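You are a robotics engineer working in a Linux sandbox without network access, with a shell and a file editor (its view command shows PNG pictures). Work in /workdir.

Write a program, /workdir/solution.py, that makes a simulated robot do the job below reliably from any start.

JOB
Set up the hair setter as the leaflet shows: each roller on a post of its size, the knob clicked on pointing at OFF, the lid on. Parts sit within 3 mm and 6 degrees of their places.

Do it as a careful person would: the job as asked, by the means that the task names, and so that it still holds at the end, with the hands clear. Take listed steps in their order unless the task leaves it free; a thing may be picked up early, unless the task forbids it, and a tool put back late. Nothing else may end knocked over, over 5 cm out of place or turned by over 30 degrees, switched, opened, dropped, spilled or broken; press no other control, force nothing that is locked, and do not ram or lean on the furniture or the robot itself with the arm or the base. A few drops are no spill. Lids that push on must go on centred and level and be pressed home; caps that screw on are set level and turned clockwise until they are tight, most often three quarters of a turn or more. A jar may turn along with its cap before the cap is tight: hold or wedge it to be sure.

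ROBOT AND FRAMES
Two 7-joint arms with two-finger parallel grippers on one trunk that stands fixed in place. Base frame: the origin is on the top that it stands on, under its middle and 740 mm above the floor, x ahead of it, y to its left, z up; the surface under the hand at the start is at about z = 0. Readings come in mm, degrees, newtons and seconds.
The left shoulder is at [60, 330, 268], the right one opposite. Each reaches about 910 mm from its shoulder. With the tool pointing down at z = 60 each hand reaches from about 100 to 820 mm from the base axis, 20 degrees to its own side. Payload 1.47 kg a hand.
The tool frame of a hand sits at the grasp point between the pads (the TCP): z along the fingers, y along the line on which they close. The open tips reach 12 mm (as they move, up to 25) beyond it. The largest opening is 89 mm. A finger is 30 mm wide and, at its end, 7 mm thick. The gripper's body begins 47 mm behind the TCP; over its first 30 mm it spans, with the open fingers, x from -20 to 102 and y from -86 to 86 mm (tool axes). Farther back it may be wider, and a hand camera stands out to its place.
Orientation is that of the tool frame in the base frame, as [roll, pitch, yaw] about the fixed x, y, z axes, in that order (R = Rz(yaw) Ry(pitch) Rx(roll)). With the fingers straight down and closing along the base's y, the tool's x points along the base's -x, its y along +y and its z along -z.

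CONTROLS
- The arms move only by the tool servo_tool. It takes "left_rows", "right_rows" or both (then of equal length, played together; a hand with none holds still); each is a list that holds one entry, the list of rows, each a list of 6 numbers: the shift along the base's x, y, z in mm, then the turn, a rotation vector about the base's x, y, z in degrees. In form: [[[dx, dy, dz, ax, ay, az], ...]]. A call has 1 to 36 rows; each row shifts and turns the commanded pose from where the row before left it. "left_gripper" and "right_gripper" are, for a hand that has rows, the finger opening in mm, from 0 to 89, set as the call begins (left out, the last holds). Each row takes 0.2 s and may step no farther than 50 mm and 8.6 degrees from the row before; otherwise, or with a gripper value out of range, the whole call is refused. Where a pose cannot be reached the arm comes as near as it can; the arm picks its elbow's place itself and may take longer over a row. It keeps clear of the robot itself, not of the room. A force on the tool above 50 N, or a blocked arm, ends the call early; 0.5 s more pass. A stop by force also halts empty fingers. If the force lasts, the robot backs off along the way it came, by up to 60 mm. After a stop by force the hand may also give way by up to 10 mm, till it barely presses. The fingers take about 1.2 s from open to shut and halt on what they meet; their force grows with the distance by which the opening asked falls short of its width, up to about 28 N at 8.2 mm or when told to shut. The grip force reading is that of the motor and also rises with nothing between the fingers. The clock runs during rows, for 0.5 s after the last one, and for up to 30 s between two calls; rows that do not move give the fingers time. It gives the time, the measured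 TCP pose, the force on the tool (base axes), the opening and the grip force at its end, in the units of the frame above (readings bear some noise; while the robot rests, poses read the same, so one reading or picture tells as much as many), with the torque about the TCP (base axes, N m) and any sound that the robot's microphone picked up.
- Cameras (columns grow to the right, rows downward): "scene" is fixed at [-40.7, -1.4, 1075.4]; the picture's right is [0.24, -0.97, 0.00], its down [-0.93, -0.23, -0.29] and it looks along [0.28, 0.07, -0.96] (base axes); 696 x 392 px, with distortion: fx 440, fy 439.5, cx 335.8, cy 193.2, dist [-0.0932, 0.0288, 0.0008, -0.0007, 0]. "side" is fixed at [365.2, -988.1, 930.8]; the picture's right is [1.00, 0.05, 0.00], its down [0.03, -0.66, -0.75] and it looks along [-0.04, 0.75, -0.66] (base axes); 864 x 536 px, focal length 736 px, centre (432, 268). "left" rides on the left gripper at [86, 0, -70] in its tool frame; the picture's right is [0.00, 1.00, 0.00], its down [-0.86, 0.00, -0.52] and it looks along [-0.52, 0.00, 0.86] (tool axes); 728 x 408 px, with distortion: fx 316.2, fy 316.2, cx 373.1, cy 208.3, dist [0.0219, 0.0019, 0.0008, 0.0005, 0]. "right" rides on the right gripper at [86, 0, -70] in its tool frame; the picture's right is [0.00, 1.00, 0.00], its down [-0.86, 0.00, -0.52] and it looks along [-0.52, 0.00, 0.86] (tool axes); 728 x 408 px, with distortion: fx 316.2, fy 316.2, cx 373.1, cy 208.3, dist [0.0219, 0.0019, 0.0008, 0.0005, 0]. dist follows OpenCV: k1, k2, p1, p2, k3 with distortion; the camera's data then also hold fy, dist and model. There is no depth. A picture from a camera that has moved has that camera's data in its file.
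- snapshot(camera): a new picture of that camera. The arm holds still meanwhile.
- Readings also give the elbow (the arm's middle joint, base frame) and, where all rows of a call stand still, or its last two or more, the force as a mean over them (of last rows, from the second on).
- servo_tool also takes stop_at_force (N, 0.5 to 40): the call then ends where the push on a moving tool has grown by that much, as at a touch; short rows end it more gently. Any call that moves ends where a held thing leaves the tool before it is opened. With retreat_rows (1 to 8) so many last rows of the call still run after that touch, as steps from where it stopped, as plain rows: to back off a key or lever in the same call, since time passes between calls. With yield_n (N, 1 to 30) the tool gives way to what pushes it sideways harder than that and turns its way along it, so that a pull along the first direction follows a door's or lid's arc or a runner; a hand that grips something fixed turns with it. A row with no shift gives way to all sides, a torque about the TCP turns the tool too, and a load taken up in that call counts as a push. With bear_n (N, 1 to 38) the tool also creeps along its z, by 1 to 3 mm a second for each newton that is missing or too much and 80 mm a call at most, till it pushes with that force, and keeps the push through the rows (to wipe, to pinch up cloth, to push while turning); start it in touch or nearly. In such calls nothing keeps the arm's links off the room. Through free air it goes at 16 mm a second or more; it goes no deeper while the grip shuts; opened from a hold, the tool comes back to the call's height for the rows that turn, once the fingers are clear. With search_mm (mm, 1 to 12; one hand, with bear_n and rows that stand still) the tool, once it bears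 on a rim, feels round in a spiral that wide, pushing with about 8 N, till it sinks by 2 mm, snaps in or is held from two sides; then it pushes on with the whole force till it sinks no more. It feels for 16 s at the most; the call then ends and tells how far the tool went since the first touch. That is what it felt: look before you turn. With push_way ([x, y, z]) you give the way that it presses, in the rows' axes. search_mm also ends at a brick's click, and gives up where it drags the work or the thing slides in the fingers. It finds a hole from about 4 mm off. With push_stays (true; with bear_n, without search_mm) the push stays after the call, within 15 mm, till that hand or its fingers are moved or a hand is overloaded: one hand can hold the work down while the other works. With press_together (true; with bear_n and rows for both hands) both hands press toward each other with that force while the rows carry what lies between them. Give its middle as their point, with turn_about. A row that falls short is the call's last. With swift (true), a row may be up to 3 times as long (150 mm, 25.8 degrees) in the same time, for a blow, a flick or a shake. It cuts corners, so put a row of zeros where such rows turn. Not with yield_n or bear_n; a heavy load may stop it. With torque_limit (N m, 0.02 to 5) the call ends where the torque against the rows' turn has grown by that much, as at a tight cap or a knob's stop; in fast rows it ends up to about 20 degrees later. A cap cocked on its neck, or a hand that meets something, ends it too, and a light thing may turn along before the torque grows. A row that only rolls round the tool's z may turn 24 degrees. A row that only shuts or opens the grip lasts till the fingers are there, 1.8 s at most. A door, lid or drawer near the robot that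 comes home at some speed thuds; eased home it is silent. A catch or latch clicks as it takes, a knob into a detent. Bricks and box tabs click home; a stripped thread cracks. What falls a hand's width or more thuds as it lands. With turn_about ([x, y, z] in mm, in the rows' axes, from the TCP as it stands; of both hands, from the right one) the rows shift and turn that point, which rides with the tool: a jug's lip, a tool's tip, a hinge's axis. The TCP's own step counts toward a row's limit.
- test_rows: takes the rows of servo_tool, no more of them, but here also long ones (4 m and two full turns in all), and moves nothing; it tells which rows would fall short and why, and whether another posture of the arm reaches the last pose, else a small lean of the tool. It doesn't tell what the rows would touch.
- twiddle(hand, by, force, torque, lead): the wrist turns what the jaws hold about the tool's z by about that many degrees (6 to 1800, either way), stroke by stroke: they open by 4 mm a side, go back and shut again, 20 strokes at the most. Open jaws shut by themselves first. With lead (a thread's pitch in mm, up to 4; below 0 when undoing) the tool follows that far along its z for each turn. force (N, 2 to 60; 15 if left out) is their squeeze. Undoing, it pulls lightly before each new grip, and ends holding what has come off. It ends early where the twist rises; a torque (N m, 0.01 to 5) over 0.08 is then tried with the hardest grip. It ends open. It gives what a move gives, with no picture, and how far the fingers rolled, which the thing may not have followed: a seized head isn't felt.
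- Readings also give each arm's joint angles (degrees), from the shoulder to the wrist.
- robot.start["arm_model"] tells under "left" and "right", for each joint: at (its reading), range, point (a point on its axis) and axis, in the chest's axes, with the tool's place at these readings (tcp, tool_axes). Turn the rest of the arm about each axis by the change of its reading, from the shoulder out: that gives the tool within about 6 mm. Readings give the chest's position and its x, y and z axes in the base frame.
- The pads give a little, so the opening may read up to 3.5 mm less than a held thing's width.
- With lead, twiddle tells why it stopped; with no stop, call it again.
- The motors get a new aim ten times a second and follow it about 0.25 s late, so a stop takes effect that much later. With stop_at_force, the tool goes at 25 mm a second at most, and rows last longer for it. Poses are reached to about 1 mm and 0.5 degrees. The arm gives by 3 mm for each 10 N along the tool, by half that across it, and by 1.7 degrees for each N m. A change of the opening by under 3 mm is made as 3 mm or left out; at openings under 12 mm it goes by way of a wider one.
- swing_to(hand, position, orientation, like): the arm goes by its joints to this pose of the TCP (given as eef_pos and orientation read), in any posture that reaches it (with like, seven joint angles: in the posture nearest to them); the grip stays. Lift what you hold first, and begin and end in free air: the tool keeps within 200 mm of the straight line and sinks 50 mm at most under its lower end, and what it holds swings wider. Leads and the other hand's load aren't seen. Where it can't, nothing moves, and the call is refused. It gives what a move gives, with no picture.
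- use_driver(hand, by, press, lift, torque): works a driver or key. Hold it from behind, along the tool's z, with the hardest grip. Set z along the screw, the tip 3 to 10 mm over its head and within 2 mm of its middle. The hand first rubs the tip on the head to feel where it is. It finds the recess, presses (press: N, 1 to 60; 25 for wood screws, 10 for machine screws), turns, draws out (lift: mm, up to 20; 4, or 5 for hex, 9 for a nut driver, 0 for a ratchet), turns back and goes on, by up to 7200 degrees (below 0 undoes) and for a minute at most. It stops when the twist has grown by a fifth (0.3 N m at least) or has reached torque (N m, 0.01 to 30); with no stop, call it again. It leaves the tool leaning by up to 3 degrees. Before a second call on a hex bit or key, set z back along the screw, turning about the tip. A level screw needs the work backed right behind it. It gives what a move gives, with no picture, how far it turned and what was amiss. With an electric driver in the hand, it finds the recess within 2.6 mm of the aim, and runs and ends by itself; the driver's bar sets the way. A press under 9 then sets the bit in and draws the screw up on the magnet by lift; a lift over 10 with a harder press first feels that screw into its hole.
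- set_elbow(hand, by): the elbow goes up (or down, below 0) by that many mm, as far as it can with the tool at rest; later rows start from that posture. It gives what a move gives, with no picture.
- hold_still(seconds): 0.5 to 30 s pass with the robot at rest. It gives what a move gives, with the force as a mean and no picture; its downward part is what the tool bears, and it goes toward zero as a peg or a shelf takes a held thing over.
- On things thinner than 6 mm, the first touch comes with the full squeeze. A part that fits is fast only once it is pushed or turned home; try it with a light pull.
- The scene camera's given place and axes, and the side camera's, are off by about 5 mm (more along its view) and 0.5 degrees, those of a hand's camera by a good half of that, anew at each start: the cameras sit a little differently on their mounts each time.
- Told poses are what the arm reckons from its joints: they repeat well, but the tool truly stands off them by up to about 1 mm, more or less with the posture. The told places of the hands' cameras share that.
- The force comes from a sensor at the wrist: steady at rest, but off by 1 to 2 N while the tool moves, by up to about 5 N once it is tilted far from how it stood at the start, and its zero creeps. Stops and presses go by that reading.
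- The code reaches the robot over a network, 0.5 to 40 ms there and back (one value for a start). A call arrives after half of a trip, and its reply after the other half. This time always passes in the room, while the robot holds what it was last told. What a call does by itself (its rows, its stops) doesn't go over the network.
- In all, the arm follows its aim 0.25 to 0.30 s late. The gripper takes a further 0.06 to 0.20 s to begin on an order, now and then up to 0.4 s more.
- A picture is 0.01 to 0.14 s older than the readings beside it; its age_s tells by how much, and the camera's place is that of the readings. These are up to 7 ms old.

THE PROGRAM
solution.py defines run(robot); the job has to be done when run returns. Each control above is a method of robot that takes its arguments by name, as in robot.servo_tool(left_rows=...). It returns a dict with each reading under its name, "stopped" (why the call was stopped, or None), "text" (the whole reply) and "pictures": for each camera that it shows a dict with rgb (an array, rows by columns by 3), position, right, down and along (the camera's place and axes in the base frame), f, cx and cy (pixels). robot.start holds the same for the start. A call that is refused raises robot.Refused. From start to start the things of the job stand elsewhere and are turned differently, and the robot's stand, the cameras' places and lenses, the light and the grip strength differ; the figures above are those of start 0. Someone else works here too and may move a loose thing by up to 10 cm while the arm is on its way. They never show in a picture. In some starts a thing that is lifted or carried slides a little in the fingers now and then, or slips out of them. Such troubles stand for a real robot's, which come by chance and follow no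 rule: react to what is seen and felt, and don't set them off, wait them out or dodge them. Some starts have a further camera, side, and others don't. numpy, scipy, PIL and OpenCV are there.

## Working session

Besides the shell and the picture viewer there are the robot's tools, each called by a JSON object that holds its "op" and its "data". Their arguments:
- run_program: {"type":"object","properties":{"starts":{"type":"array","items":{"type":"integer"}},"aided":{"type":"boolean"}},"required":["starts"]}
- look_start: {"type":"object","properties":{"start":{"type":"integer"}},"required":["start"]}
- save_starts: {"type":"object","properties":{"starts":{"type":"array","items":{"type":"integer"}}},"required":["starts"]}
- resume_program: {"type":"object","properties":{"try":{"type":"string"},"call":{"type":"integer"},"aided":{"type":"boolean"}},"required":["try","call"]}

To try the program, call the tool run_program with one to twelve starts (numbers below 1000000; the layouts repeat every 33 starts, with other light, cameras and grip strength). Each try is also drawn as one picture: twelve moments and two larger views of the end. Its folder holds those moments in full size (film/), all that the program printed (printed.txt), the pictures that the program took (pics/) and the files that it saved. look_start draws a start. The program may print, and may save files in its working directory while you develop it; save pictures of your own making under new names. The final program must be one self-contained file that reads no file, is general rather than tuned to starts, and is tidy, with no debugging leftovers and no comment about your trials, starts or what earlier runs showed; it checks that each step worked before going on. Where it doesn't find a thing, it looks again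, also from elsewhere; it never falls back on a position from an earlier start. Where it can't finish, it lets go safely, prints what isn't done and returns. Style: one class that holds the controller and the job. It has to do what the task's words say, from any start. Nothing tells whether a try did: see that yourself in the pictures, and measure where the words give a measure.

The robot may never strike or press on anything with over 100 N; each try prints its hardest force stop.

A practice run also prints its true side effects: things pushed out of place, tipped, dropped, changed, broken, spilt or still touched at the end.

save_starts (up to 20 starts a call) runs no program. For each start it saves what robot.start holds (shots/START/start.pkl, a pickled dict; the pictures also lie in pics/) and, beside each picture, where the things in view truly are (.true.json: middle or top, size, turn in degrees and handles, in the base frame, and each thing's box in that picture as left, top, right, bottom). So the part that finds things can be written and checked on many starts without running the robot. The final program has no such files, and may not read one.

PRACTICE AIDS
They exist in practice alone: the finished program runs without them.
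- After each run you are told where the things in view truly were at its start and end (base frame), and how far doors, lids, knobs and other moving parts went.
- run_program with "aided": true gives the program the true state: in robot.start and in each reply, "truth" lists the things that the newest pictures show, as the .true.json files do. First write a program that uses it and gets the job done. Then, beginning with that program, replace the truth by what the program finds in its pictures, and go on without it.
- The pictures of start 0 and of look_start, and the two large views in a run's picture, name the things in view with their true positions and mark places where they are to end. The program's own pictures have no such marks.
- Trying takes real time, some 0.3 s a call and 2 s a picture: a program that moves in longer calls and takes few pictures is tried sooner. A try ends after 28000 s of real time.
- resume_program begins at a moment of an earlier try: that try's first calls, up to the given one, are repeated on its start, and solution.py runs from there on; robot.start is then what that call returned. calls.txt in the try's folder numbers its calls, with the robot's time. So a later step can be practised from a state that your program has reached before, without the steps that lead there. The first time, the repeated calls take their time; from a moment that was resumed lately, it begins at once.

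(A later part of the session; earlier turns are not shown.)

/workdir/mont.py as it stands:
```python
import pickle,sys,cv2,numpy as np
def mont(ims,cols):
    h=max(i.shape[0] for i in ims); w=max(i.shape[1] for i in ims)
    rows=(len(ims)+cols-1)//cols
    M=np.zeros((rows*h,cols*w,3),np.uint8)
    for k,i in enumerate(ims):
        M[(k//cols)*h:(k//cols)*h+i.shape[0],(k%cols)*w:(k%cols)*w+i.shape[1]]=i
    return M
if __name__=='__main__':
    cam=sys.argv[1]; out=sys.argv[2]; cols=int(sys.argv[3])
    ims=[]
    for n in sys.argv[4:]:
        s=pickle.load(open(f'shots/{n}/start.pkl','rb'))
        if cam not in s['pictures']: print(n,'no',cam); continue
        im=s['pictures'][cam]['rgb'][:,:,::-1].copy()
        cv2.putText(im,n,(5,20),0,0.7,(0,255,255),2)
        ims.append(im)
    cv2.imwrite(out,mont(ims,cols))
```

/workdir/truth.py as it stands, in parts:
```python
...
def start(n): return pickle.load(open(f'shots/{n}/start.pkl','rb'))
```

View /workdir/tmp/a.png

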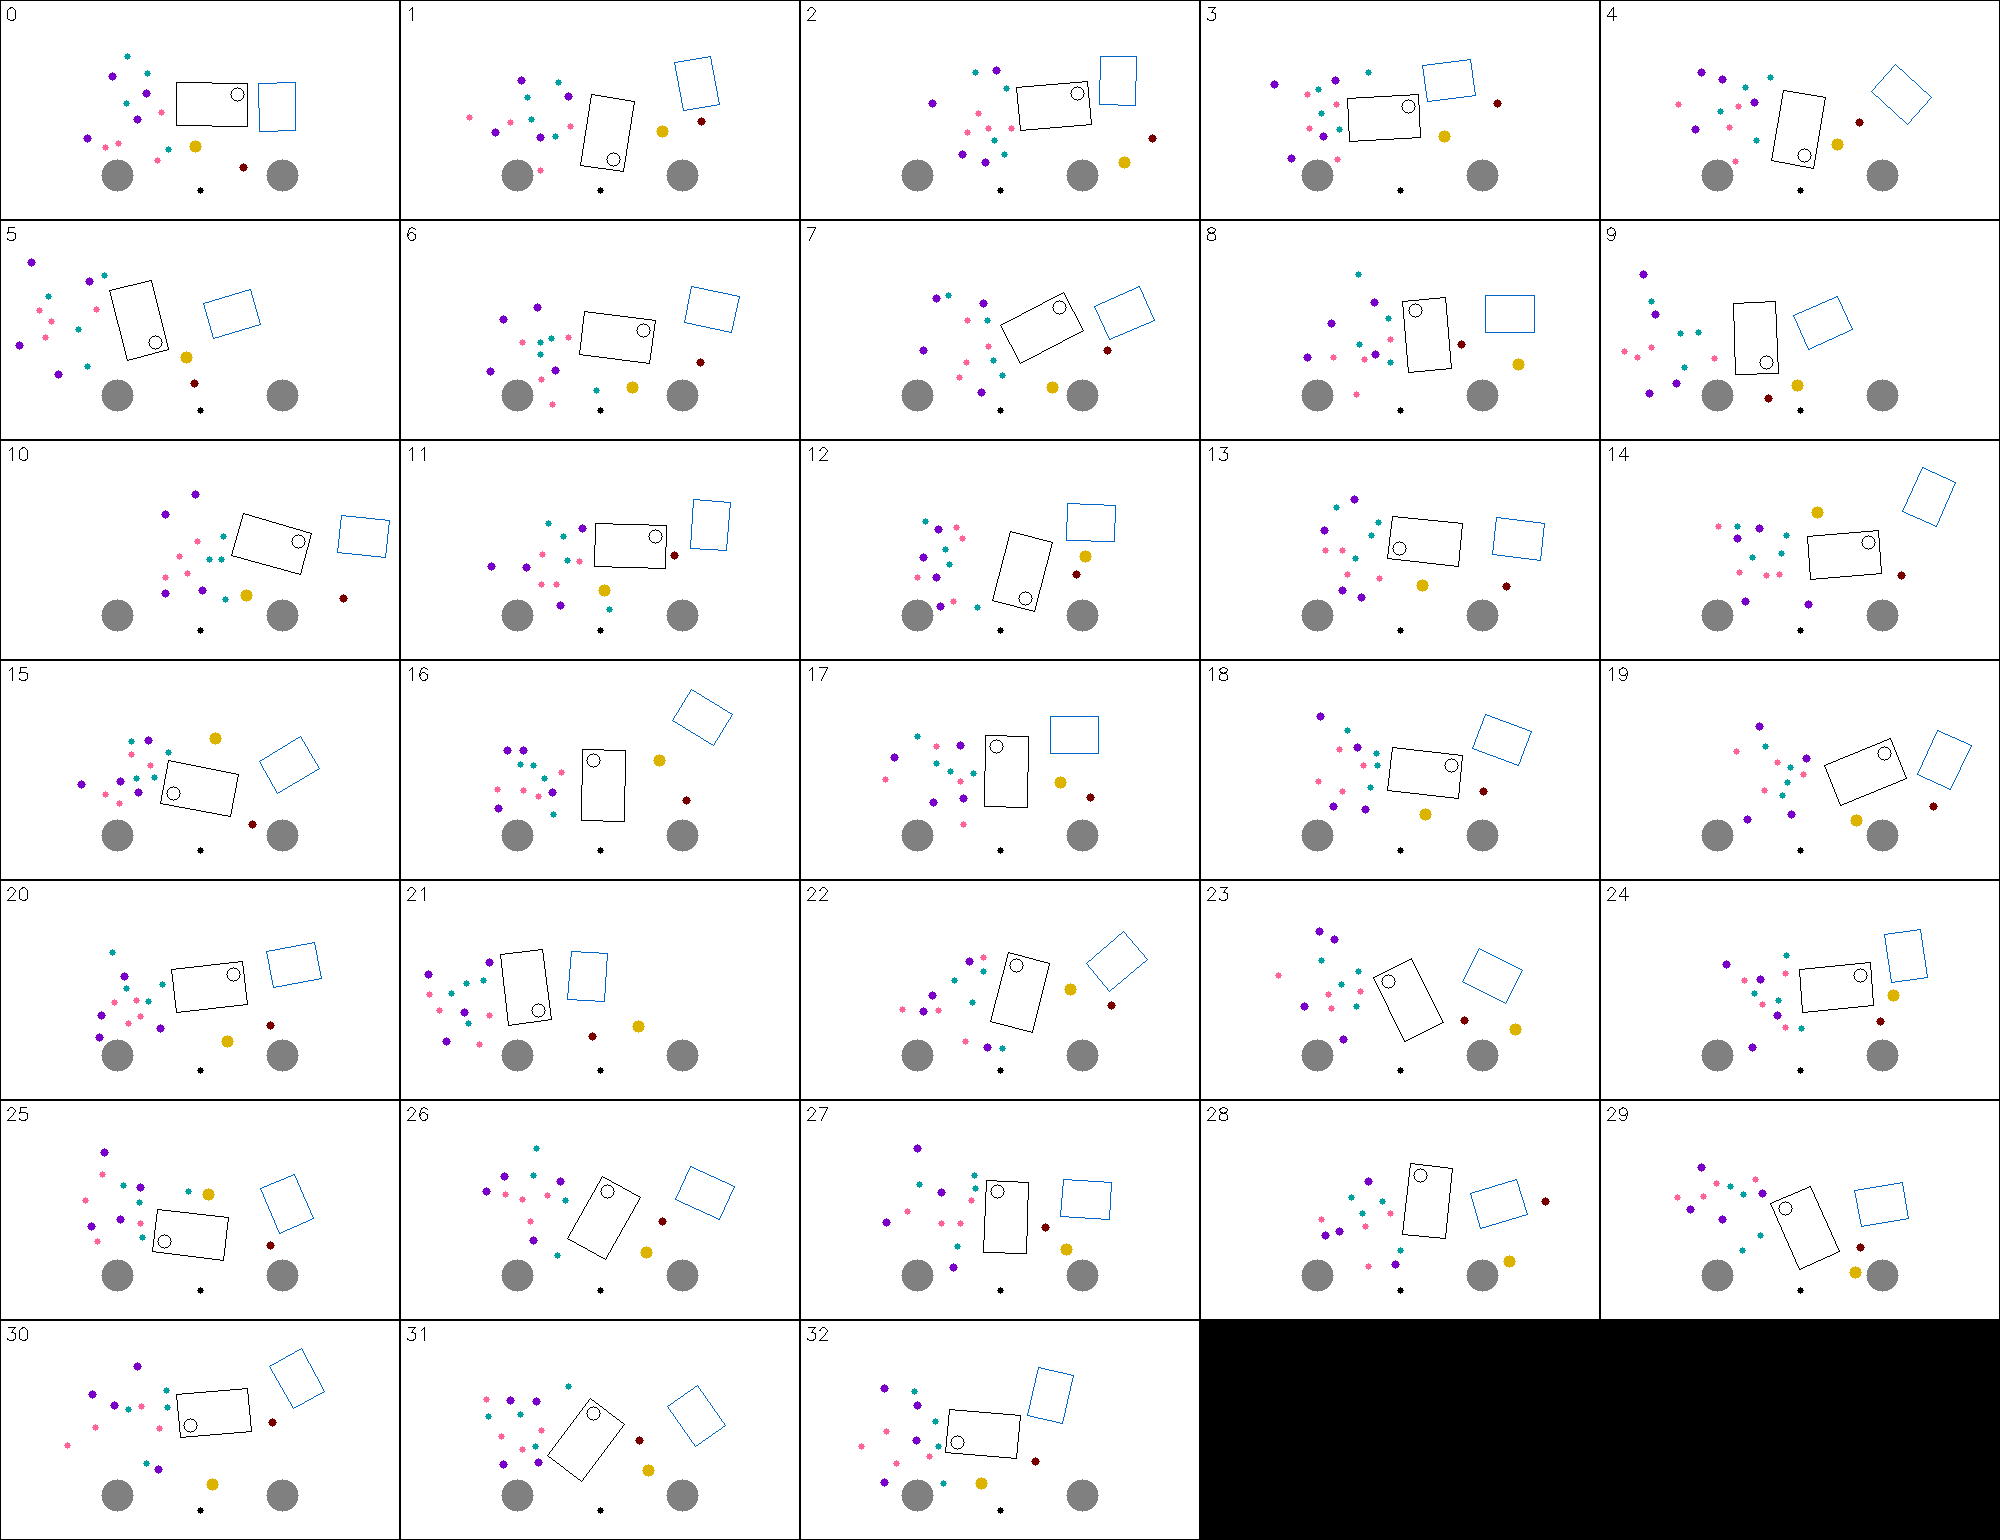

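```bash
cd /workdir; cat > lib0.py <<'E'
import numpy as np, cv2, pickle
from scipy.spatial.transform import Rotation as Rot
def Rdown(yaw=0,pitch=0):
    # yaw 0: camera toward -x, looking toward +x; pitch>0: fingers swing forward
    return Rot.from_euler('z',yaw,degrees=True).as_matrix()@Rot.from_euler('y',-pitch,degrees=True).as_matrix()@np.diag([-1.,1,-1])
class Ex:
    def __init__(s,robot):
        s.r=robot; s.last=robot.start; s.n=0
    def pose(s,h):
        return np.array(s.last[h+'_eef_pos']),Rot.from_euler('xyz',s.last[h+'_orientation'],degrees=True).as_matrix()
    def servo(s,h,rows,grip=None,**kw):
        a={h+'_rows':[[list(map(float,r)) for r in rows]]}
        if grip is not None: a[h+'_gripper']=grip
        s.last=s.r.servo_tool(**a,**kw)
        return s.last
    def move(s,h,p,R=None,step=40,grip=None,**kw):
        p0,R0=s.pose(h)
        if R is None: R=R0
        d=np.array(p,float)-p0; w=Rot.from_matrix(R@R0.T).as_rotvec(degrees=True)
        n=int(max(1,np.ceil(np.linalg.norm(d)/step),np.ceil(np.linalg.norm(w)/8)))
        rows=[np.r_[d,w]/n]*n
        while rows:
            s.servo(h,rows[:36],grip,**kw); rows=rows[36:]
            if s.last['stopped']: break
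        s.rep(h,p)
    def rep(s,h,p=None):
        L=s.last
        print('t',L['t'],h,None if p is None else np.round(p,1),'->',L[h+'_eef_pos'],L[h+'_orientation'],'F',L[h+'_wrist_force'],'T',L[h+'_torque'],'op',L[h+'_opening'],L[h+'_grip_force'],'q',L[h+'_joint angles'],L['stopped'])
    def snap(s,cam,name):
        r=s.r.snapshot(camera=cam)
        pickle.dump({k:v for k,v in r.items()},open(name+'.pkl','wb'))
        return r
    def look(s,h,target,dist,yaw,pitch,name):
        R=Rdown(yaw,pitch)
        along=R@np.array([-0.515,0,0.857]); cam=np.array(target)-along*dist
        s.move(h,cam-R@np.array([86,0,-70]),R)
        return s.snap(h,name)
E
cat lib0.py > solution.py; cat >> solution.py <<'E'
def run(robot):
    e=Ex(robot)
    print(dir(robot))
    print(robot.start['truth'])
    e.move('left',[300,400,300])
    print(e.last['text']); print(e.last.keys(), e.last['pictures'].keys())
    r=e.look('right',[620,-130,100],210,0,10,'leaf1')
    print(r['text'],r.keys())
    e.look('right',[620,80,100],210,0,10,'leaf2')
    e.look('right',[670,80,190],210,0,15,'leaf3')
    e.look('right',[670,-130,190],210,0,15,'leaf4')
    e.look('right',[342,-48,60],300,0,0,'base0')
    e.look('right',[342,-48,60],260,0,-31,'base1')
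    e.look('right',[342,-10,90],170,0,-31,'base2')
    e.look('right',[342,-150,40],190,0,-31,'base3')
    e.look('right',[310,-150,40],180,0,0,'base4')
    e.look('right',[310,-150,40],180,60,0,'base5')
    e.move('right',[330,-200,220],Rdown())
    e.look('right',[332,-309,60],260,0,0,'lid0')
    e.look('right',[332,-309,60],260,0,-31,'lid1')
    e.look('right',[176,19,40],300,60,0,'clip0')
    e.look('right',[176,19,40],180,90,0,'clip1')
    e.look('right',[200,-100,40],300,120,0,'mid')
    e.look('right',[90,-172,18],250,170,0,'knob0')
    e.look('right',[90,-172,18],150,170,0,'knob1')
E
```

```text
(no output)
```

{"op": "run_program", "data": {"starts": [0], "aided": true}}

```text
start 0: the program ran to its end; ended at 32 s after 36 calls; force stops 0; side effects: setter lid is still touched; picture: runs/003_start0/film.png
truly, at the start (base frame, mm): hair setter base middle [342.0, -48.0, 46.0], turned -91.0 degrees; large roller middle [388.0, 216.0, 31.0], turned 47.0 degrees; large roller middle [453.0, 350.0, 31.0], turned -33.0 degrees; large roller middle [281.0, 250.0, 31.0], turned -7.0 degrees; large roller middle [208.0, 449.0, 31.0], turned 123.0 degrees; medium roller middle [119.0, 169.0, 31.0], turned 69.0 degrees; medium roller middle [310.0, 155.0, 31.0], turned 32.0 degrees; medium roller middle [185.0, 327.0, 31.0], turned 110.0 degrees; medium roller middle [170.0, 379.0, 31.0], turned -55.0 degrees; small roller middle [163.0, 127.0, 31.0], turned -88.0 degrees; small roller middle [534.0, 290.0, 31.0], turned -38.0 degrees; small roller middle [347.0, 295.0, 31.0], turned 24.0 degrees; small roller middle [466.0, 209.0, 31.0], turned -124.0 degrees; clip holder middle [176.0, 19.0, 21.0], turned -65.0 degrees; setter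 lid middle [332.0, -309.0, 48.0], turned -179.0 degrees; heat knob middle [90.0, -172.0, 9.0], turned -39.0 degrees
truly, at the end (base frame, mm): hair setter base middle [342.0, -48.0, 46.0], turned -91.0 degrees; large roller middle [388.0, 216.0, 31.0], turned 47.0 degrees; large roller middle [453.0, 350.0, 31.0], turned -33.0 degrees; large roller middle [281.0, 250.0, 31.0], turned -7.0 degrees; large roller middle [208.0, 449.0, 31.0], turned 123.0 degrees; medium roller middle [119.0, 169.0, 31.0], turned 69.0 degrees; medium roller middle [310.0, 155.0, 31.0], turned 32.0 degrees; medium roller middle [185.0, 327.0, 31.0], turned 110.0 degrees; medium roller middle [170.0, 379.0, 31.0], turned -55.0 degrees; small roller middle [163.0, 127.0, 31.0], turned -88.0 degrees; small roller middle [534.0, 290.0, 31.0], turned -38.0 degrees; small roller middle [347.0, 295.0, 31.0], turned 24.0 degrees; small roller middle [466.0, 209.0, 31.0], turned -124.0 degrees; clip holder middle [176.0, 19.0, 21.0], turned -65.0 degrees; setter lid middle [332.0, -305.0, 47.0], turned -178.0 degrees; heat knob middle [90.0, -172.0, 9.0], turned -39.0 degrees
.4, -24.1, 16.1, 136.3, 7.3, 67.1, -133.6] None
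t 12.9 right [379.6 -48.  215.7] -> [379.7, -48.7, 215.2] [-179.9, -31.0, -179.9] F [0.4, 0.0, -0.1] T [0.01, 0.06, -0.01] op 88.8 0.1 q [27.3, 13.3, 5.5, 102.7, 14.8, 90.8, -150.6] None
t 13.9 right [379.7 -10.  155.7] -> [379.9, -8.8, 156.3] [-179.9, -31.0, -179.8] F [0.8, 0.1, 0.1] T [0.0, 0.12, 0.01] op 88.8 0.1 q [29.5, 21.0, 7.5, 102.2, 15.4, 82.7, -148.6] None
t 15.4 right [ 379.7 -150.   125.7] -> [379.2, -150.8, 124.4] [-180.0, -31.0, 179.8] F [0.4, 0.1, 0.0] T [-0.01, 0.06, 0.0] op 88.8 0.1 q [19.9, 11.2, 2.4, 120.9, 11.2, 77.2, -162.8] None
t 16.9 right [ 303.3 -150.   124.3] -> [303.2, -149.3, 125.0] [179.9, -0.1, 179.9] F [0.1, 0.1, 0.1] T [0.0, -0.01, 0.0] op 88.8 0.0 q [28.5, -24.2, 8.5, 158.5, 5.0, 45.6, -147.2] None
t 19.9 right [ 306.6 -155.8  124.3] -> [305.8, -156.3, 124.0] [179.9, 0.0, -120.0] F [0.1, 0.0, 0.0] T [0.0, 0.01, 0.0] op 88.8 0.0 q [87.7, -38.7, -53.9, 156.7, -37.9, 55.3, -175.3] None
t 22.1 right [ 330 -200  220] -> [329.5, -200.4, 220.6] [179.9, 0.3, -179.8] F [0.1, 0.0, 0.1] T [-0.02, 0.01, -0.01] op 88.8 0.0 q [71.8, -44.9, -38.5, 147.5, -27.6, 72.2, -128.8] None
t 23.2 right [ 284.1 -309.   212.8] -> [284.1, -308.5, 212.3] [179.9, 0.0, 179.9] F [0.1, 0.3, 0.3] T [-0.04, 0.02, 0.0] op 88.8 0.0 q [54.8, -67.4, -36.9, 157.4, -33.7, 85.9, -138.4] None
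t 24.9 right [ 369.6 -309.   215.7] -> [370.9, -309.6, 215.6] [-179.7, -31.3, 179.8] F [0.4, 0.0, 0.0] T [0.0, 0.05, -0.02] op 88.8 0.0 q [92.7, -29.6, -79.4, 121.0, -17.8, 96.5, -154.3] None
t 27.2 right [141.8 -40.3 227.1] -> [139.2, -39.7, 227.2] [-179.8, 0.2, -120.0] F [0.2, 0.0, 0.1] T [0.0, 0.03, -0.01] op 88.8 0.0 q [107.7, -38.9, -27.9, 147.0, -18.5, 69.4, -148.0] None
t 28.6 right [176.   12.3 124.3] -> [177.6, 12.3, 124.3] [179.7, -0.3, -89.9] F [-0.2, -0.1, 0.3] T [0.01, -0.05, 0.0] op 88.8 0.1 q [136.4, -25.6, -65.2, 145.9, -30.4, 50.0, -175.6] None
t 30.4 right [ 234.3 -159.3  227.1] -> [233.9, -159.9, 226.7] [-179.6, 0.5, -60.1] F [0.1, -0.3, 0.3] T [0.03, 0.01, 0.0] op 88.8 0.1 q [156.3, -115.0, -36.0, 145.3, -56.4, 139.4, -175.3] None
t 31.2 right [ 132.1 -179.4  162.2] -> [229.3, -160.8, 226.7] [-179.4, 0.1, -57.9] F [0.3, 0.0, 0.0] T [0.0, 0.04, 0.01] op 88.8 0.0 q [158.0, -115.5, -35.2, 145.7, -55.8, 140.4, -175.5] None
t 32.0 right [  81.4 -170.5   76.6] -> [227.2, -160.8, 224.7] [-179.8, -0.4, -57.6] F [0.3, 0.0, 0.2] T [0.01, 0.04, 0.0] op 88.8 0.2 q [158.1, -115.2, -35.8, 145.8, -55.5, 140.4, -175.3] None
```

```bash
cd /workdir; ls runs/003_start0 runs/003_start0/pics; head -c 7000 runs/003_start0/printed.txt | cut -c1-900; cat runs/003_start0/calls.txt | cut -c1-200 | head -8; cat > mp.py <<'E'
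import pickle,sys,cv2,numpy as np
from mont import mont
d=sys.argv[1]; out=sys.argv[2]; cols=int(sys.argv[3]); sc=float(sys.argv[4])
ims=[]
for n in sys.argv[5:]:
    s=pickle.load(open(f'{d}/{n}.pkl','rb'))
    im=list(s['pictures'].values())[0]['rgb'][:,:,::-1].copy()
    if sc<0: im=im[::-1,::-1].copy()
    im=cv2.resize(im,None,fx=abs(sc),fy=abs(sc),interpolation=cv2.INTER_CUBIC)
    cv2.putText(im,n,(5,20),0,0.7,(0,255,255),2)
    ims.append(im)
cv2.imwrite(out,mont(ims,cols))
E
python3 mp.py runs/003_start0 tmp/a.png 2 -1.4 leaf3 leaf4 leaf2 leaf1;python3 mp.py runs/003_start0 tmp/b.png 2 1.4 base0 base1 base2 base3 base4 base5
```

```text
runs/003_start0:
base0.pkl
base1.pkl
base2.pkl
base3.pkl
base4.pkl
base5.pkl
calls.txt
clip0.pkl
clip1.pkl
film
film.png
knob0.pkl
knob1.pkl
leaf1.pkl
leaf2.pkl
leaf3.pkl
leaf4.pkl
lid0.pkl
lid1.pkl
mid.pkl
pics
printed.txt
solution.py

runs/003_start0/pics:
000_left.json
000_left.png
000_right.json
000_right.png
000_scene.json
000_scene.png
000_side.json
000_side.png
003_right.json
003_right.png
005_right.json
005_right.png
008_right.json
008_right.png
010_right.json
010_right.png
013_right.json
013_right.png
015_right.json
015_right.png
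017_right.json
017_right.png
019_right.json
019_right.png
022_right.json
022_right.png
024_right.json
024_right.png
028_right.json
028_right.png
030_right.json
030_right.png
033_right.json
033_right.png
035_right.json
035_right.png
037_right.json
037_right.png
039_right.json
039_right.png
041_right.json
041_right.png
['Refused', '__class__', '__copy__', '__deepcopy__', '__delattr__', '__dict__', '__dir__', '__doc__', '__eq__', '__firstlineno__', '__format__', '__ge__', '__getattr__', '__getattribute__', '__getstate__', '__gt__', '__hash__', '__init__', '__init_subclass__', '__le__', '__lt__', '__module__', '__ne__', '__new__', '__reduce__', '__reduce_ex__', '__repr__', '__setattr__', '__sizeof__', '__static_attributes__', '__str__', '__subclasshook__', '__weakref__', '_answer', '_n', 'start']
[{'name': 'hair setter base', 'centre': [342.0, -48.0, 46.0], 'size': [285.0, 172.0, 92.0], 'yaw': -91.0, 'tilt': 0, 'foot_top_z': [0.0, 92.0]}, {'name': 'large roller', 'centre': [388.0, 216.0, 31.0], 'size': [32.0, 32.0, 62.0], 'yaw': 47.0, 'tilt': 0, 'foot_top_z': [0.0, 62.0]}, {'name': 'large roller', 'centre': [453.0, 350.0, 31.0], 'size': [32.0, 32.0, 62.0], 'yaw': -33.0, 'tilt': 0, 'foot_top_z': [0.0, 62.0]}, {'name': 'large roller', 'centre': [281.0, 250.0, 31.0], 'size': [32.0, 32.0, 62.0], 'yaw': -7.0, 'tilt': 0, 'foot_top_z': [0.0, 62.0]}, {'name': 'large roller', 'centre': [208.0, 449.0, 31.0], 'size': [32.0, 32.0, 62.0], 'yaw': 123.0, 'tilt': 0, 'foot_top_z': [0.0, 62.0]}, {'name': 'medium roller', 'centre': [119.0, 169.0, 31.0], 'size': [26.0, 26.0, 62.0], 'yaw': 69.0, 'tilt': 0, 'foot_top_z': [0.0, 62.0]}, {'name': 'medium roller', 'centre': [310.0, 155.0, 31.0], 'size': [
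t 1.7 left [300 400 300] -> [299.5, 400.2, 299.6] [-179.9, 0.0, 180.0] F [0.6, 0.1, 0.1] T [-0.01, 0.08, 0.01] op 88.8 0.1 q [36.2, -58.6, -31.8, 140.8, -26.7, 93.2, -163.3] None
t: 1.7
left_eef_pos: [299.5, 400.2, 299.6]
left_orientation: [-179.9, 0.0, 180.0]
left_wrist_force: [0.6, 0.1, 0.1]
left_torque: [-0.01, 0.08, 0.01]
left_opening: 88.8
left_grip_force: 0.1
left_joint angles: [36.2, -58.6, -31.8, 140.8, -26.7, 93.2, -163.3]
left_elbow: [-107.1, 486.1, 458.9]
right_eef_pos: [454.3, -87.6, 255.4]
right_orientation: [-180.0, 0.0, 180.0]
right_wrist_force: [0.0, 0.1, 0.1]
right_torque: [-0.02, 0.0, 0.0]
right_opening: 88.8
right_grip_force: 0.1
right_joint angles: [25.7, -2.2, 5.7, 114.9, 0.2, 67.3, -148.7]
right_elbow: [94.9, -308.2, 563.0]
left joints allow a turn about the tool's z of: [80.0, -360.0]
chest position: [0.1, 0.0, 268.1]
chest axes: [[1.0, 0.0001, 0.0], [-0.0001, 1.0, 0.0], [0.0, 0.0, 1.0]]
dict_keys(['stopped', 'text', 't', 'left_eef_pos', 'left_orientation', 'left_wrist_force', 'left_torque', 'left_opening', 'left_grip_force', 'left_joint angles', 'left_elbow', 'right_eef_pos', 'right_orientation', 'right_wrist_force', 'right_torque', 'right_opening', 'right_grip_force', 'right_joint angles', 'right_elbow', "left joints allow a turn about the tool's z of", 'chest position', 'chest axes', 'truth', 'pictures']) dict_keys([])
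t 3.2 right [ 579.1 -130.   204.5] -> [579.4, -130.9, 204.7] [179.9, 10.1, 179.9] F [-0.1, 0.0, 0.1] T [-0.01, -0.02, 0.0] op 88.8 0.0 q [20.6, 11.0, 1.7, 109.9, -5.3, 49.8, -154.6] None
taken dict_keys(['stopped', 'text', 'taken', 'truth', 'pictures'])
t 5.0 right [579.1  80.  204.5] -> [579.2, 79.9, 204.5] [-179.9, 9.9, 179.9] F [-0.2, 0.1, 0.0] T [-0.02, -0.03, -0.01] op 88.8 0.2 q [35.1, 33.8, 7.4, 76.5, -12.1, 63.1, -134.0] None
t 6.3 right [620.1  80.  290.5] -> [619.4, 80.3, 290.8] [-179.9, 15.0, -180.0] F [0.0, 0.0, -0.1] T [0.0, 0.0, 0.01] op 88.8 0.1 q [35.6, 37.9, 6.7, 57.2, -14.5, 73.9, -136.9] None
t 8.2 right [ 620.1 -130.   290.5] -> [619.9, -130.4, 290.1] [180.0, 15.1, -179.9] F [0.6, 0.2, 0.2] T [-0.02, 0.07, 0.01] op 88.8 0.0 q [19.7, 11.7, 2.0, 96.6, -6.9, 57.8, -155.6] None
t 11.4 right [273.5 -48.  247.1] -> [274.1, -47.2, 247.1] [179.8, -0.1, 180.0] F [0.5, -0.1, 0.1] T [0.02, 0.07, 0.01] op 88.8 0.1 q [34.4, -24.1, 16.1, 136.3, 7.3, 67.1, -133.6] None
t 12.9 right [379.6 -48.  215.7] -> [379.7, -48.7, 215.2] [-179.9, -31.0, -179.9] F [0.4, 0.0, -0.1] T [0.01, 0.06, -0.01] op 88.8 0.1 q [27.3, 13.3, 5.5, 102.7, 14.8, 90.8, -150.6] None
t 13.9 right [379.7 -10.  155.7] -> [379.9, -8.8, 156.3] [-179.9, -31.0, -179.8] F [0.8, 0.1, 0.1] T [0.0, 0.12, 0.01] op 88.8 0.1 q [29.5, 21.0, 7.5, 102.2, 15.4, 82.7, -148.6] None
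t 15.4 right [ 379.7 -150.   125.7] -> [379.2, -150.8, 124.4] [-180.0, -31.0, 179.8] F [0.4, 0.1, 0.0] T [-0.01, 0.06, 0.0] op 88.8 0.1 q [19.9, 11.2, 2.4, 120.9, 11.2, 77.2, -162.8] None
t 16.9 right [ 303.3 -150.   124.3] -> [303.2, -149.3, 125.0] [179.9, -0.1, 179.9] F [0.1, 0.1, 0.1] T [0.0, -0.01, 0.0] op 88.8 0.0 q [28.5, -24.2, 8.5, 158.5, 5.0, 45.6, -147.2] None
t 19.9 right [ 306.6 -155.8  124.3] -> [305.8, -156.3, 124.0] [179.9, 0.0, -120.0] F [0.1, 0.0, 0.0] T [0.0, 0.01, 0.0] op 88.8 0.0 q [87.7, -38.7, -53.9, 156.7, -37.9, 55.3, -175.3] None
t 22.1 right [ 330 -200  220] -> [329.5, -200.4, 220.6] [179.9, 0.3, -179.8] F [0.1, 0.0, 0.1] T [-0.02, 0.01, -0.01] op 88.8 0.0 q [71.8, -44.9, -38.5, 147.5, -27.6, 72.2, -128.8] None
t 23.2 right [ 284.1 -309.   212.8] -> [284.1, -308.5, 212.3] [179.9, 0.0, 179.9] F [0.1, 0.3, 0.3] T [-0.04, 0.02, 0.0] op 88.8 0.0 q [54.8, -67.4, -36.9, 157.4, -33.7, 85.9, -138.4] None
t 24.9 right [ 369.6 -309.   215.7] -> [370.9, -309.6, 215.6] [-179.7, -31.3, 179.8] F [0.4, 0.0, 0.0] T [0.0, 0.05, -0.02] op 88.8 0.0 q [92.7, -29.6, -79.4, 121.0, -17.8, 96.5, -154.3] None
t 27.2 right [141.8 -40.3 227.1] -> [139.2, -39.7, 227.2] [-179.8, 0.2, -120.0] F [0.2, 0.0, 0.1] T [0.0, 0.03, -0.01] op 88.8 0.0 q [107.7, -38.9, -27.9, 147.0, -18.5, 69.4, -148.0] None
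t 28.6 right [176.   12.3 124.3] -> [177.6, 12.3, 124.3] [179.7, -0.3, -89.9] F [-0.2, -0.1, 0.3] T [0.01, -0.05, 0.0] op 88.8 0.1 q [136.4, -25.6, -65.2, 145.9, -30.4, 50.0, -175.6] None
t 30.4 right [ 234.3 -159.3  227.1] -> [233.9, -159.9, 226.7] [-179.6, 0.5
1 1.7 s servo_tool
2 3.2 s servo_tool
3 3.2 s snapshot
4 5.0 s servo_tool
5 5.0 s snapshot
6 6.3 s servo_tool
7 6.3 s snapshot
8 8.2 s servo_tool
```

View /workdir/tmp/a.png

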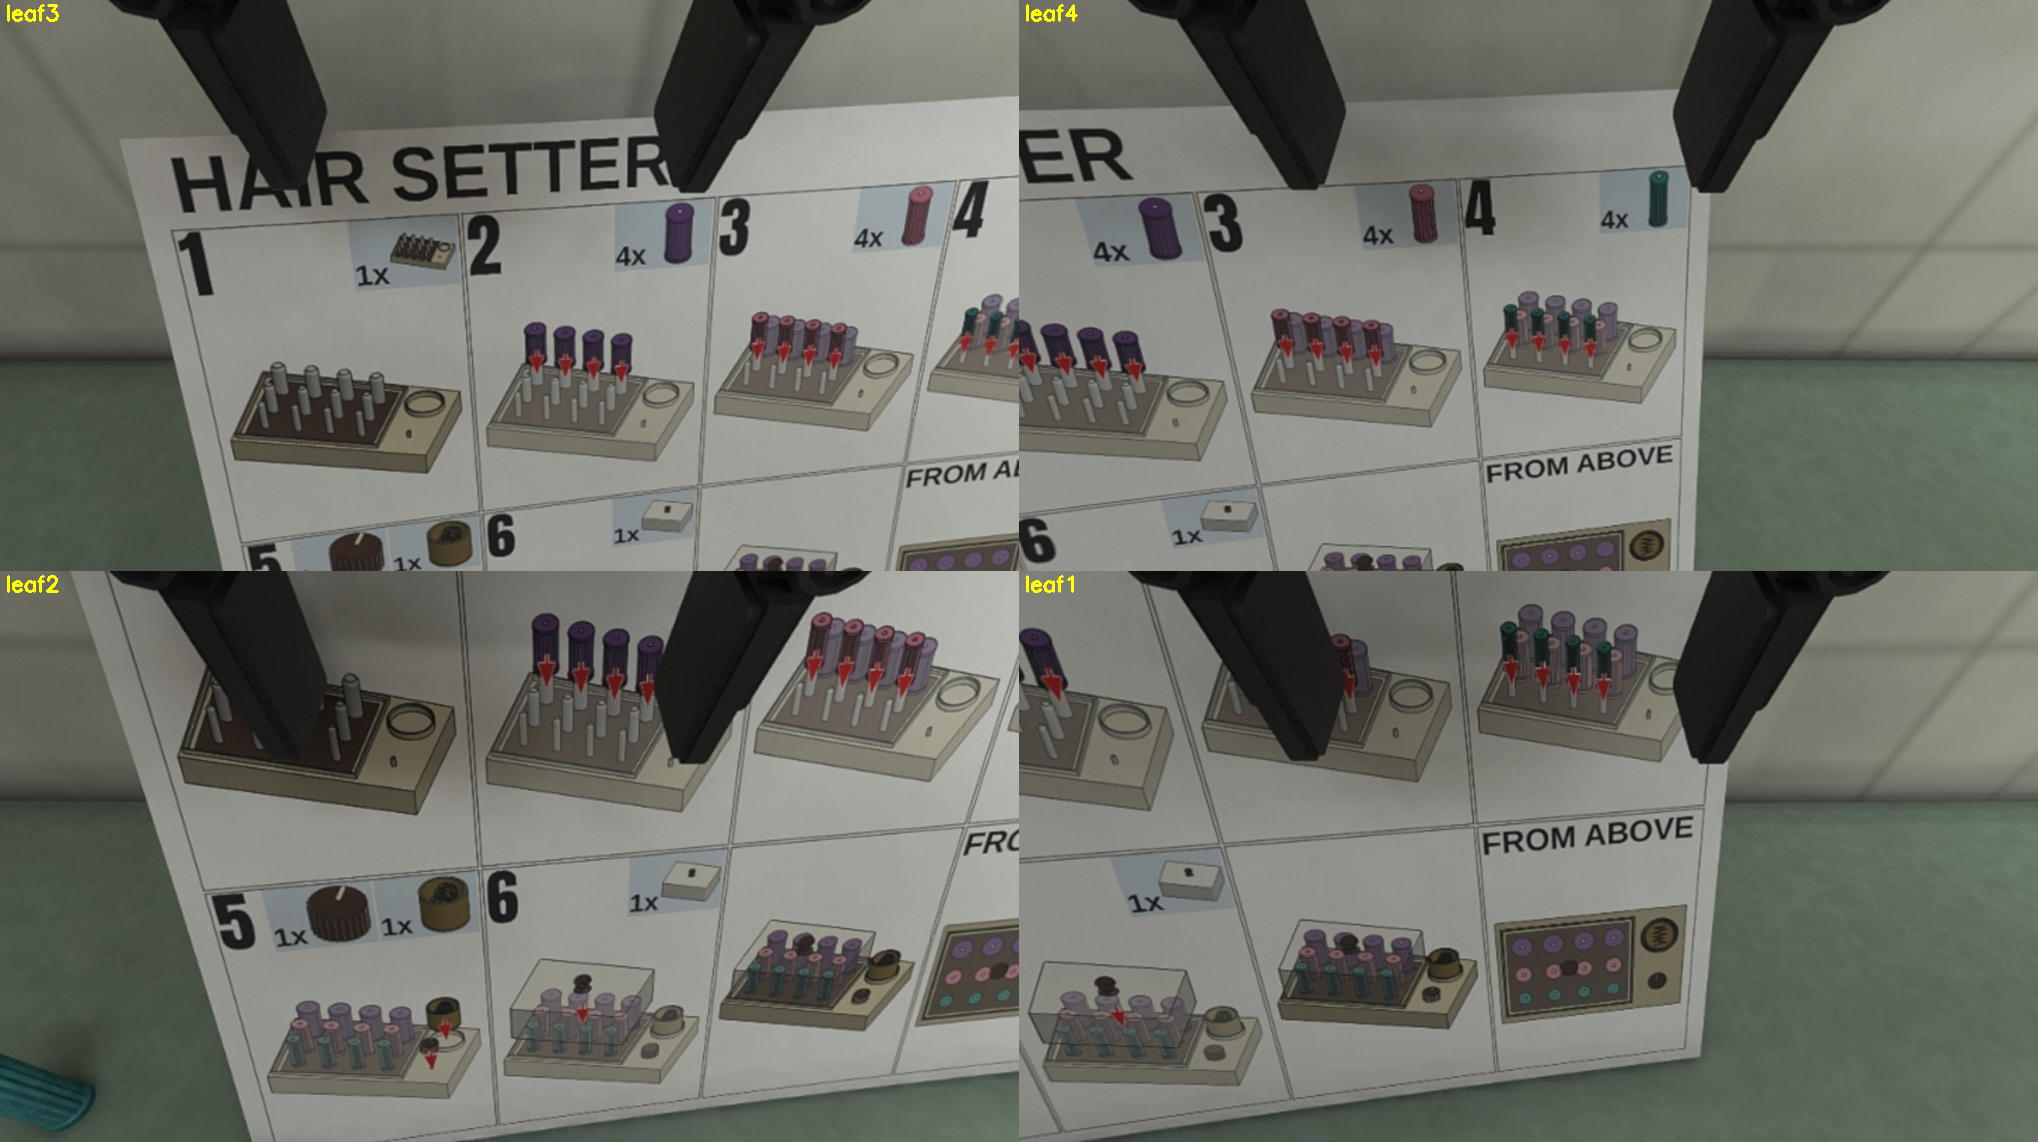

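View /workdir/tmp/b.png

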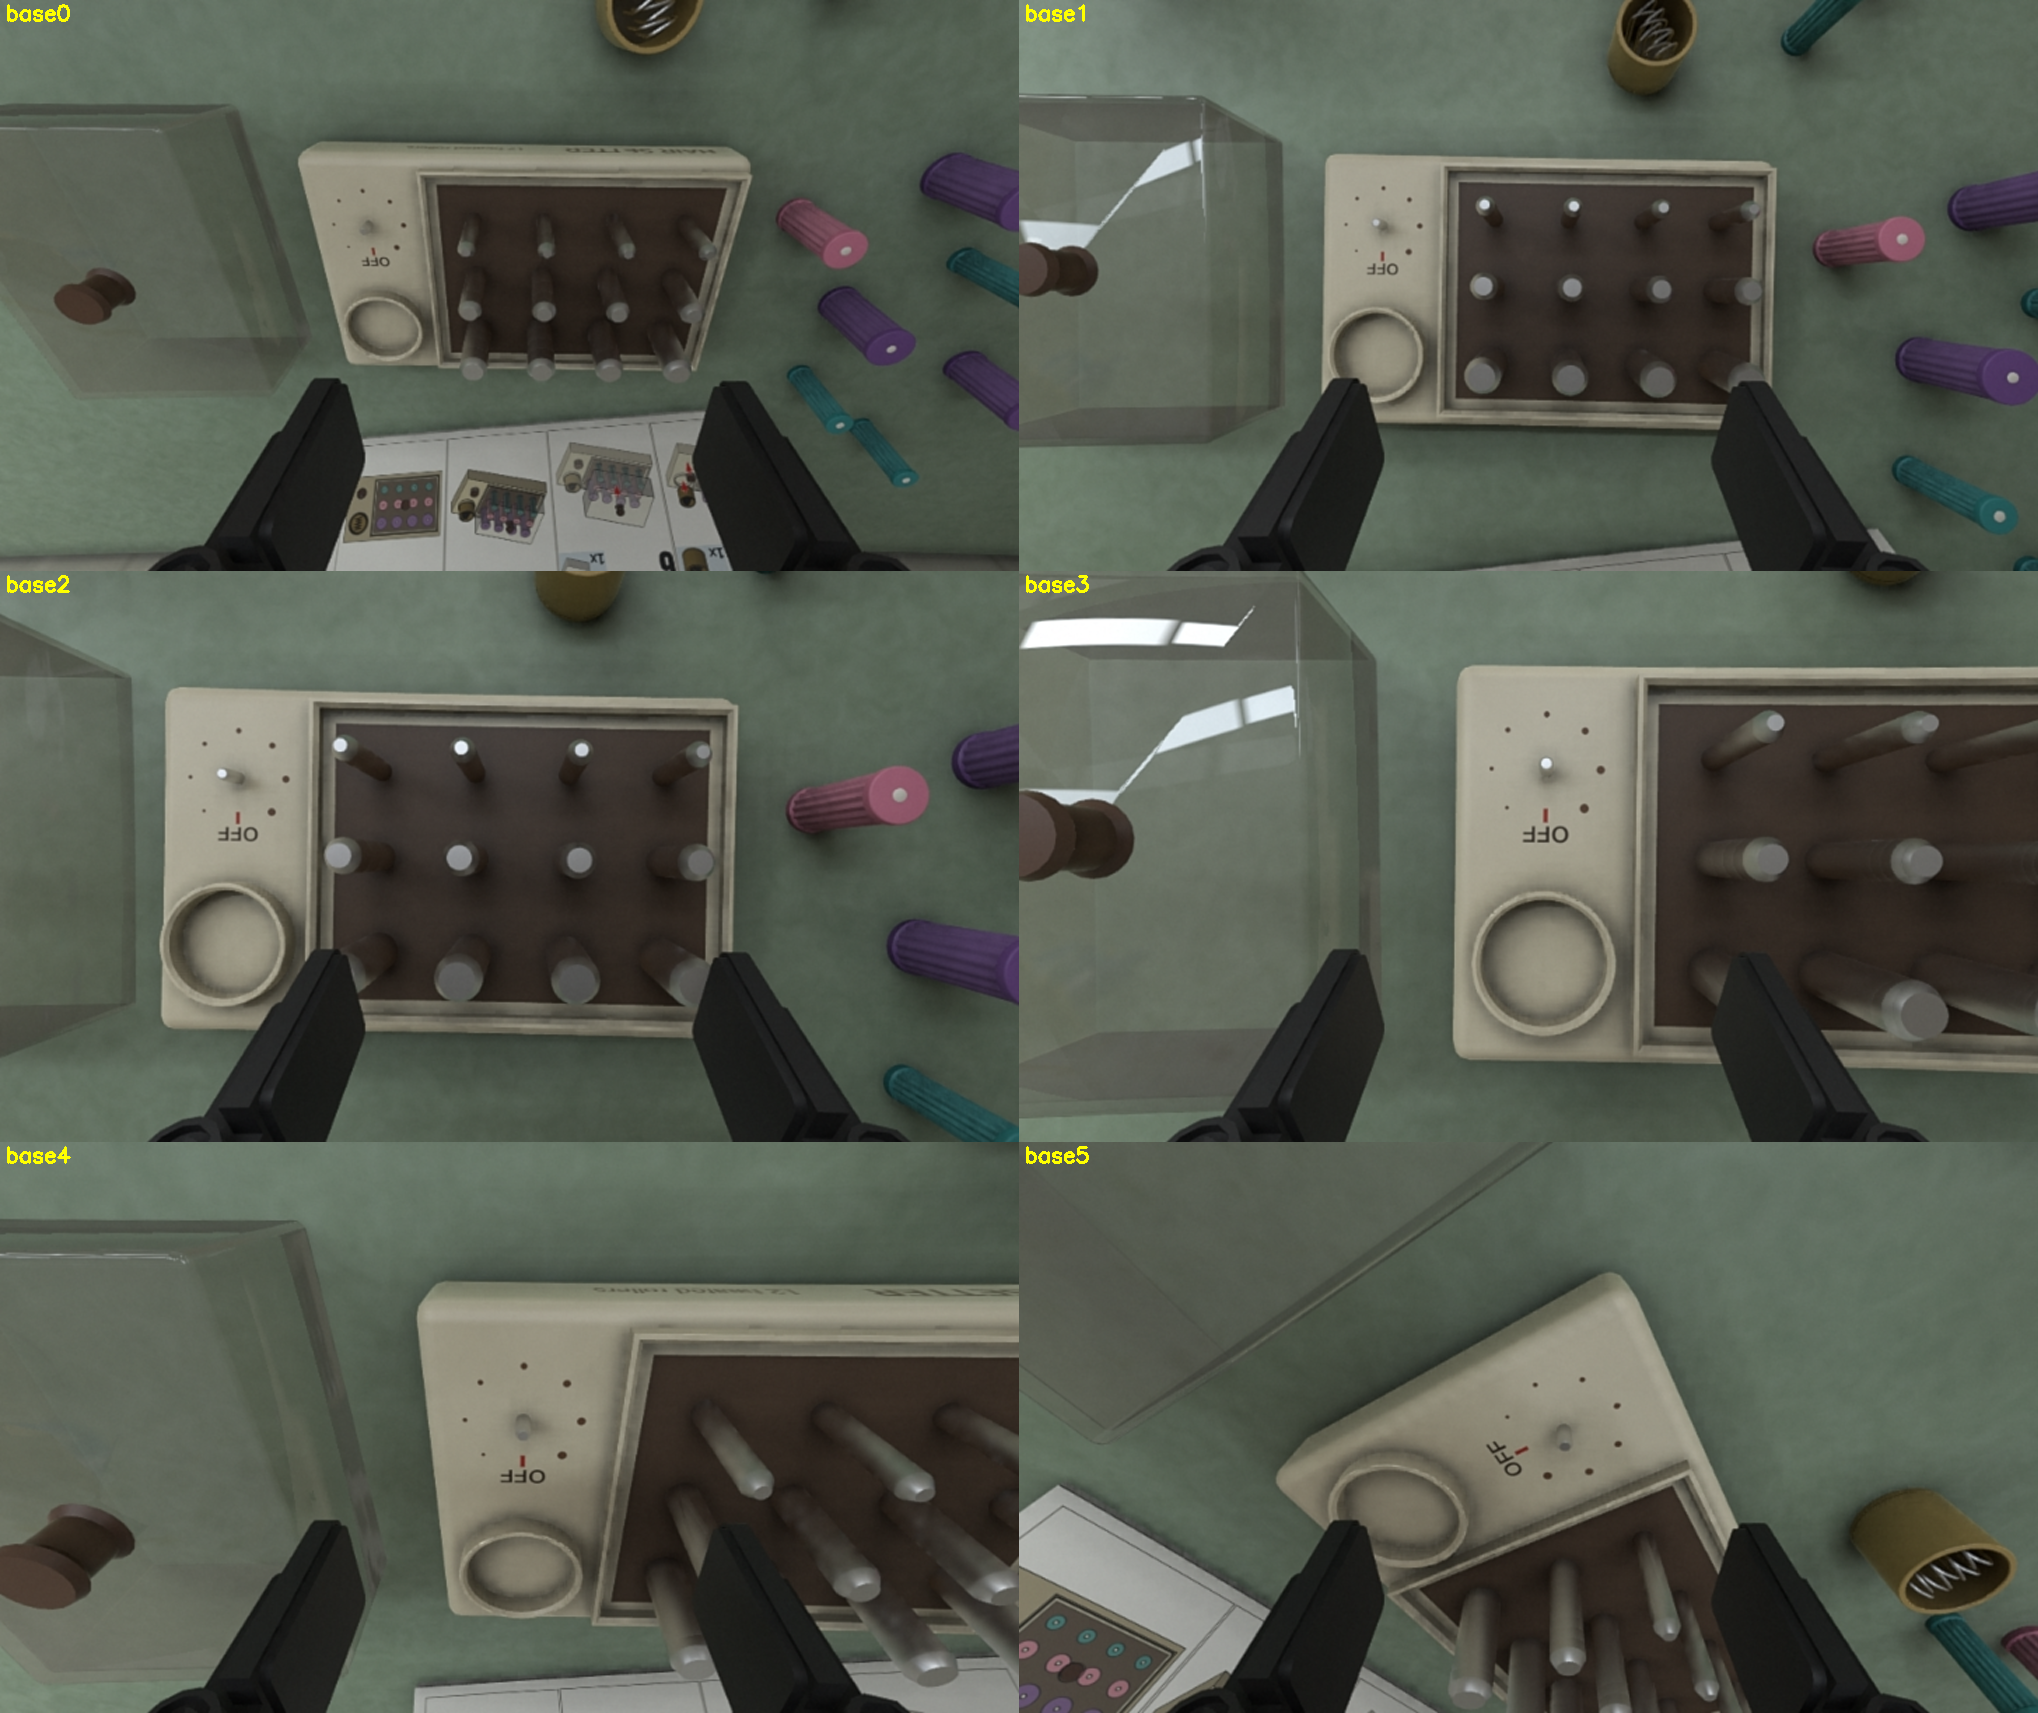

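```bash
cd /workdir; python3 mp.py runs/003_start0 tmp/b.png 2 1.2 lid0 lid1 clip0 clip1 mid knob0; python3 - <<'E'
import pickle
for n in ['base3','clip1','lid1']:
    print([t for t in pickle.load(open(f'/workdir/runs/003_start0/{n}.pkl','rb'))['truth'] if 'roller' not in t['name']])
E
```

```text
[{'name': 'hair setter base', 'centre': [342.0, -48.0, 46.0], 'size': [285.0, 172.0, 92.0], 'yaw': -91.0, 'tilt': 0, 'foot_top_z': [0.0, 92.0]}, {'name': 'clip holder', 'centre': [176.0, 19.0, 21.0], 'size': [50.0, 50.0, 42.0], 'yaw': -65.0, 'tilt': 0, 'foot_top_z': [0.0, 42.0]}, {'name': 'setter lid', 'centre': [332.0, -309.0, 48.0], 'size': [194.0, 146.0, 95.0], 'yaw': -179.0, 'tilt': 0, 'foot_top_z': [0.0, 95.0]}, {'name': 'heat knob', 'centre': [90.0, -172.0, 9.0], 'size': [30.0, 30.0, 18.0], 'yaw': -39.0, 'tilt': 0, 'foot_top_z': [0.0, 18.0]}]
[{'name': 'hair setter base', 'centre': [342.0, -48.0, 46.0], 'size': [285.0, 172.0, 92.0], 'yaw': -91.0, 'tilt': 0, 'foot_top_z': [0.0, 92.0]}, {'name': 'clip holder', 'centre': [176.0, 19.0, 21.0], 'size': [50.0, 50.0, 42.0], 'yaw': -65.0, 'tilt': 0, 'foot_top_z': [0.0, 42.0]}, {'name': 'setter lid', 'centre': [332.0, -309.0, 48.0], 'size': [194.0, 146.0, 95.0], 'yaw': -179.0, 'tilt': 0, 'foot_top_z': [0.0, 95.0]}, {'name': 'heat knob', 'centre': [90.0, -172.0, 9.0], 'size': [30.0, 30.0, 18.0], 'yaw': -39.0, 'tilt': 0, 'foot_top_z': [0.0, 18.0]}]
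[{'name': 'hair setter base', 'centre': [342.0, -48.0, 46.0], 'size': [285.0, 172.0, 92.0], 'yaw': -91.0, 'tilt': 0, 'foot_top_z': [0.0, 92.0]}, {'name': 'clip holder', 'centre': [176.0, 19.0, 21.0], 'size': [50.0, 50.0, 42.0], 'yaw': -65.0, 'tilt': 0, 'foot_top_z': [0.0, 42.0]}, {'name': 'setter lid', 'centre': [332.0, -309.0, 48.0], 'size': [194.0, 146.0, 95.0], 'yaw': -179.0, 'tilt': 0, 'foot_top_z': [0.0, 95.0]}, {'name': 'heat knob', 'centre': [90.0, -172.0, 9.0], 'size': [30.0, 30.0, 18.0], 'yaw': -39.0, 'tilt': 0, 'foot_top_z': [0.0, 18.0]}]
```

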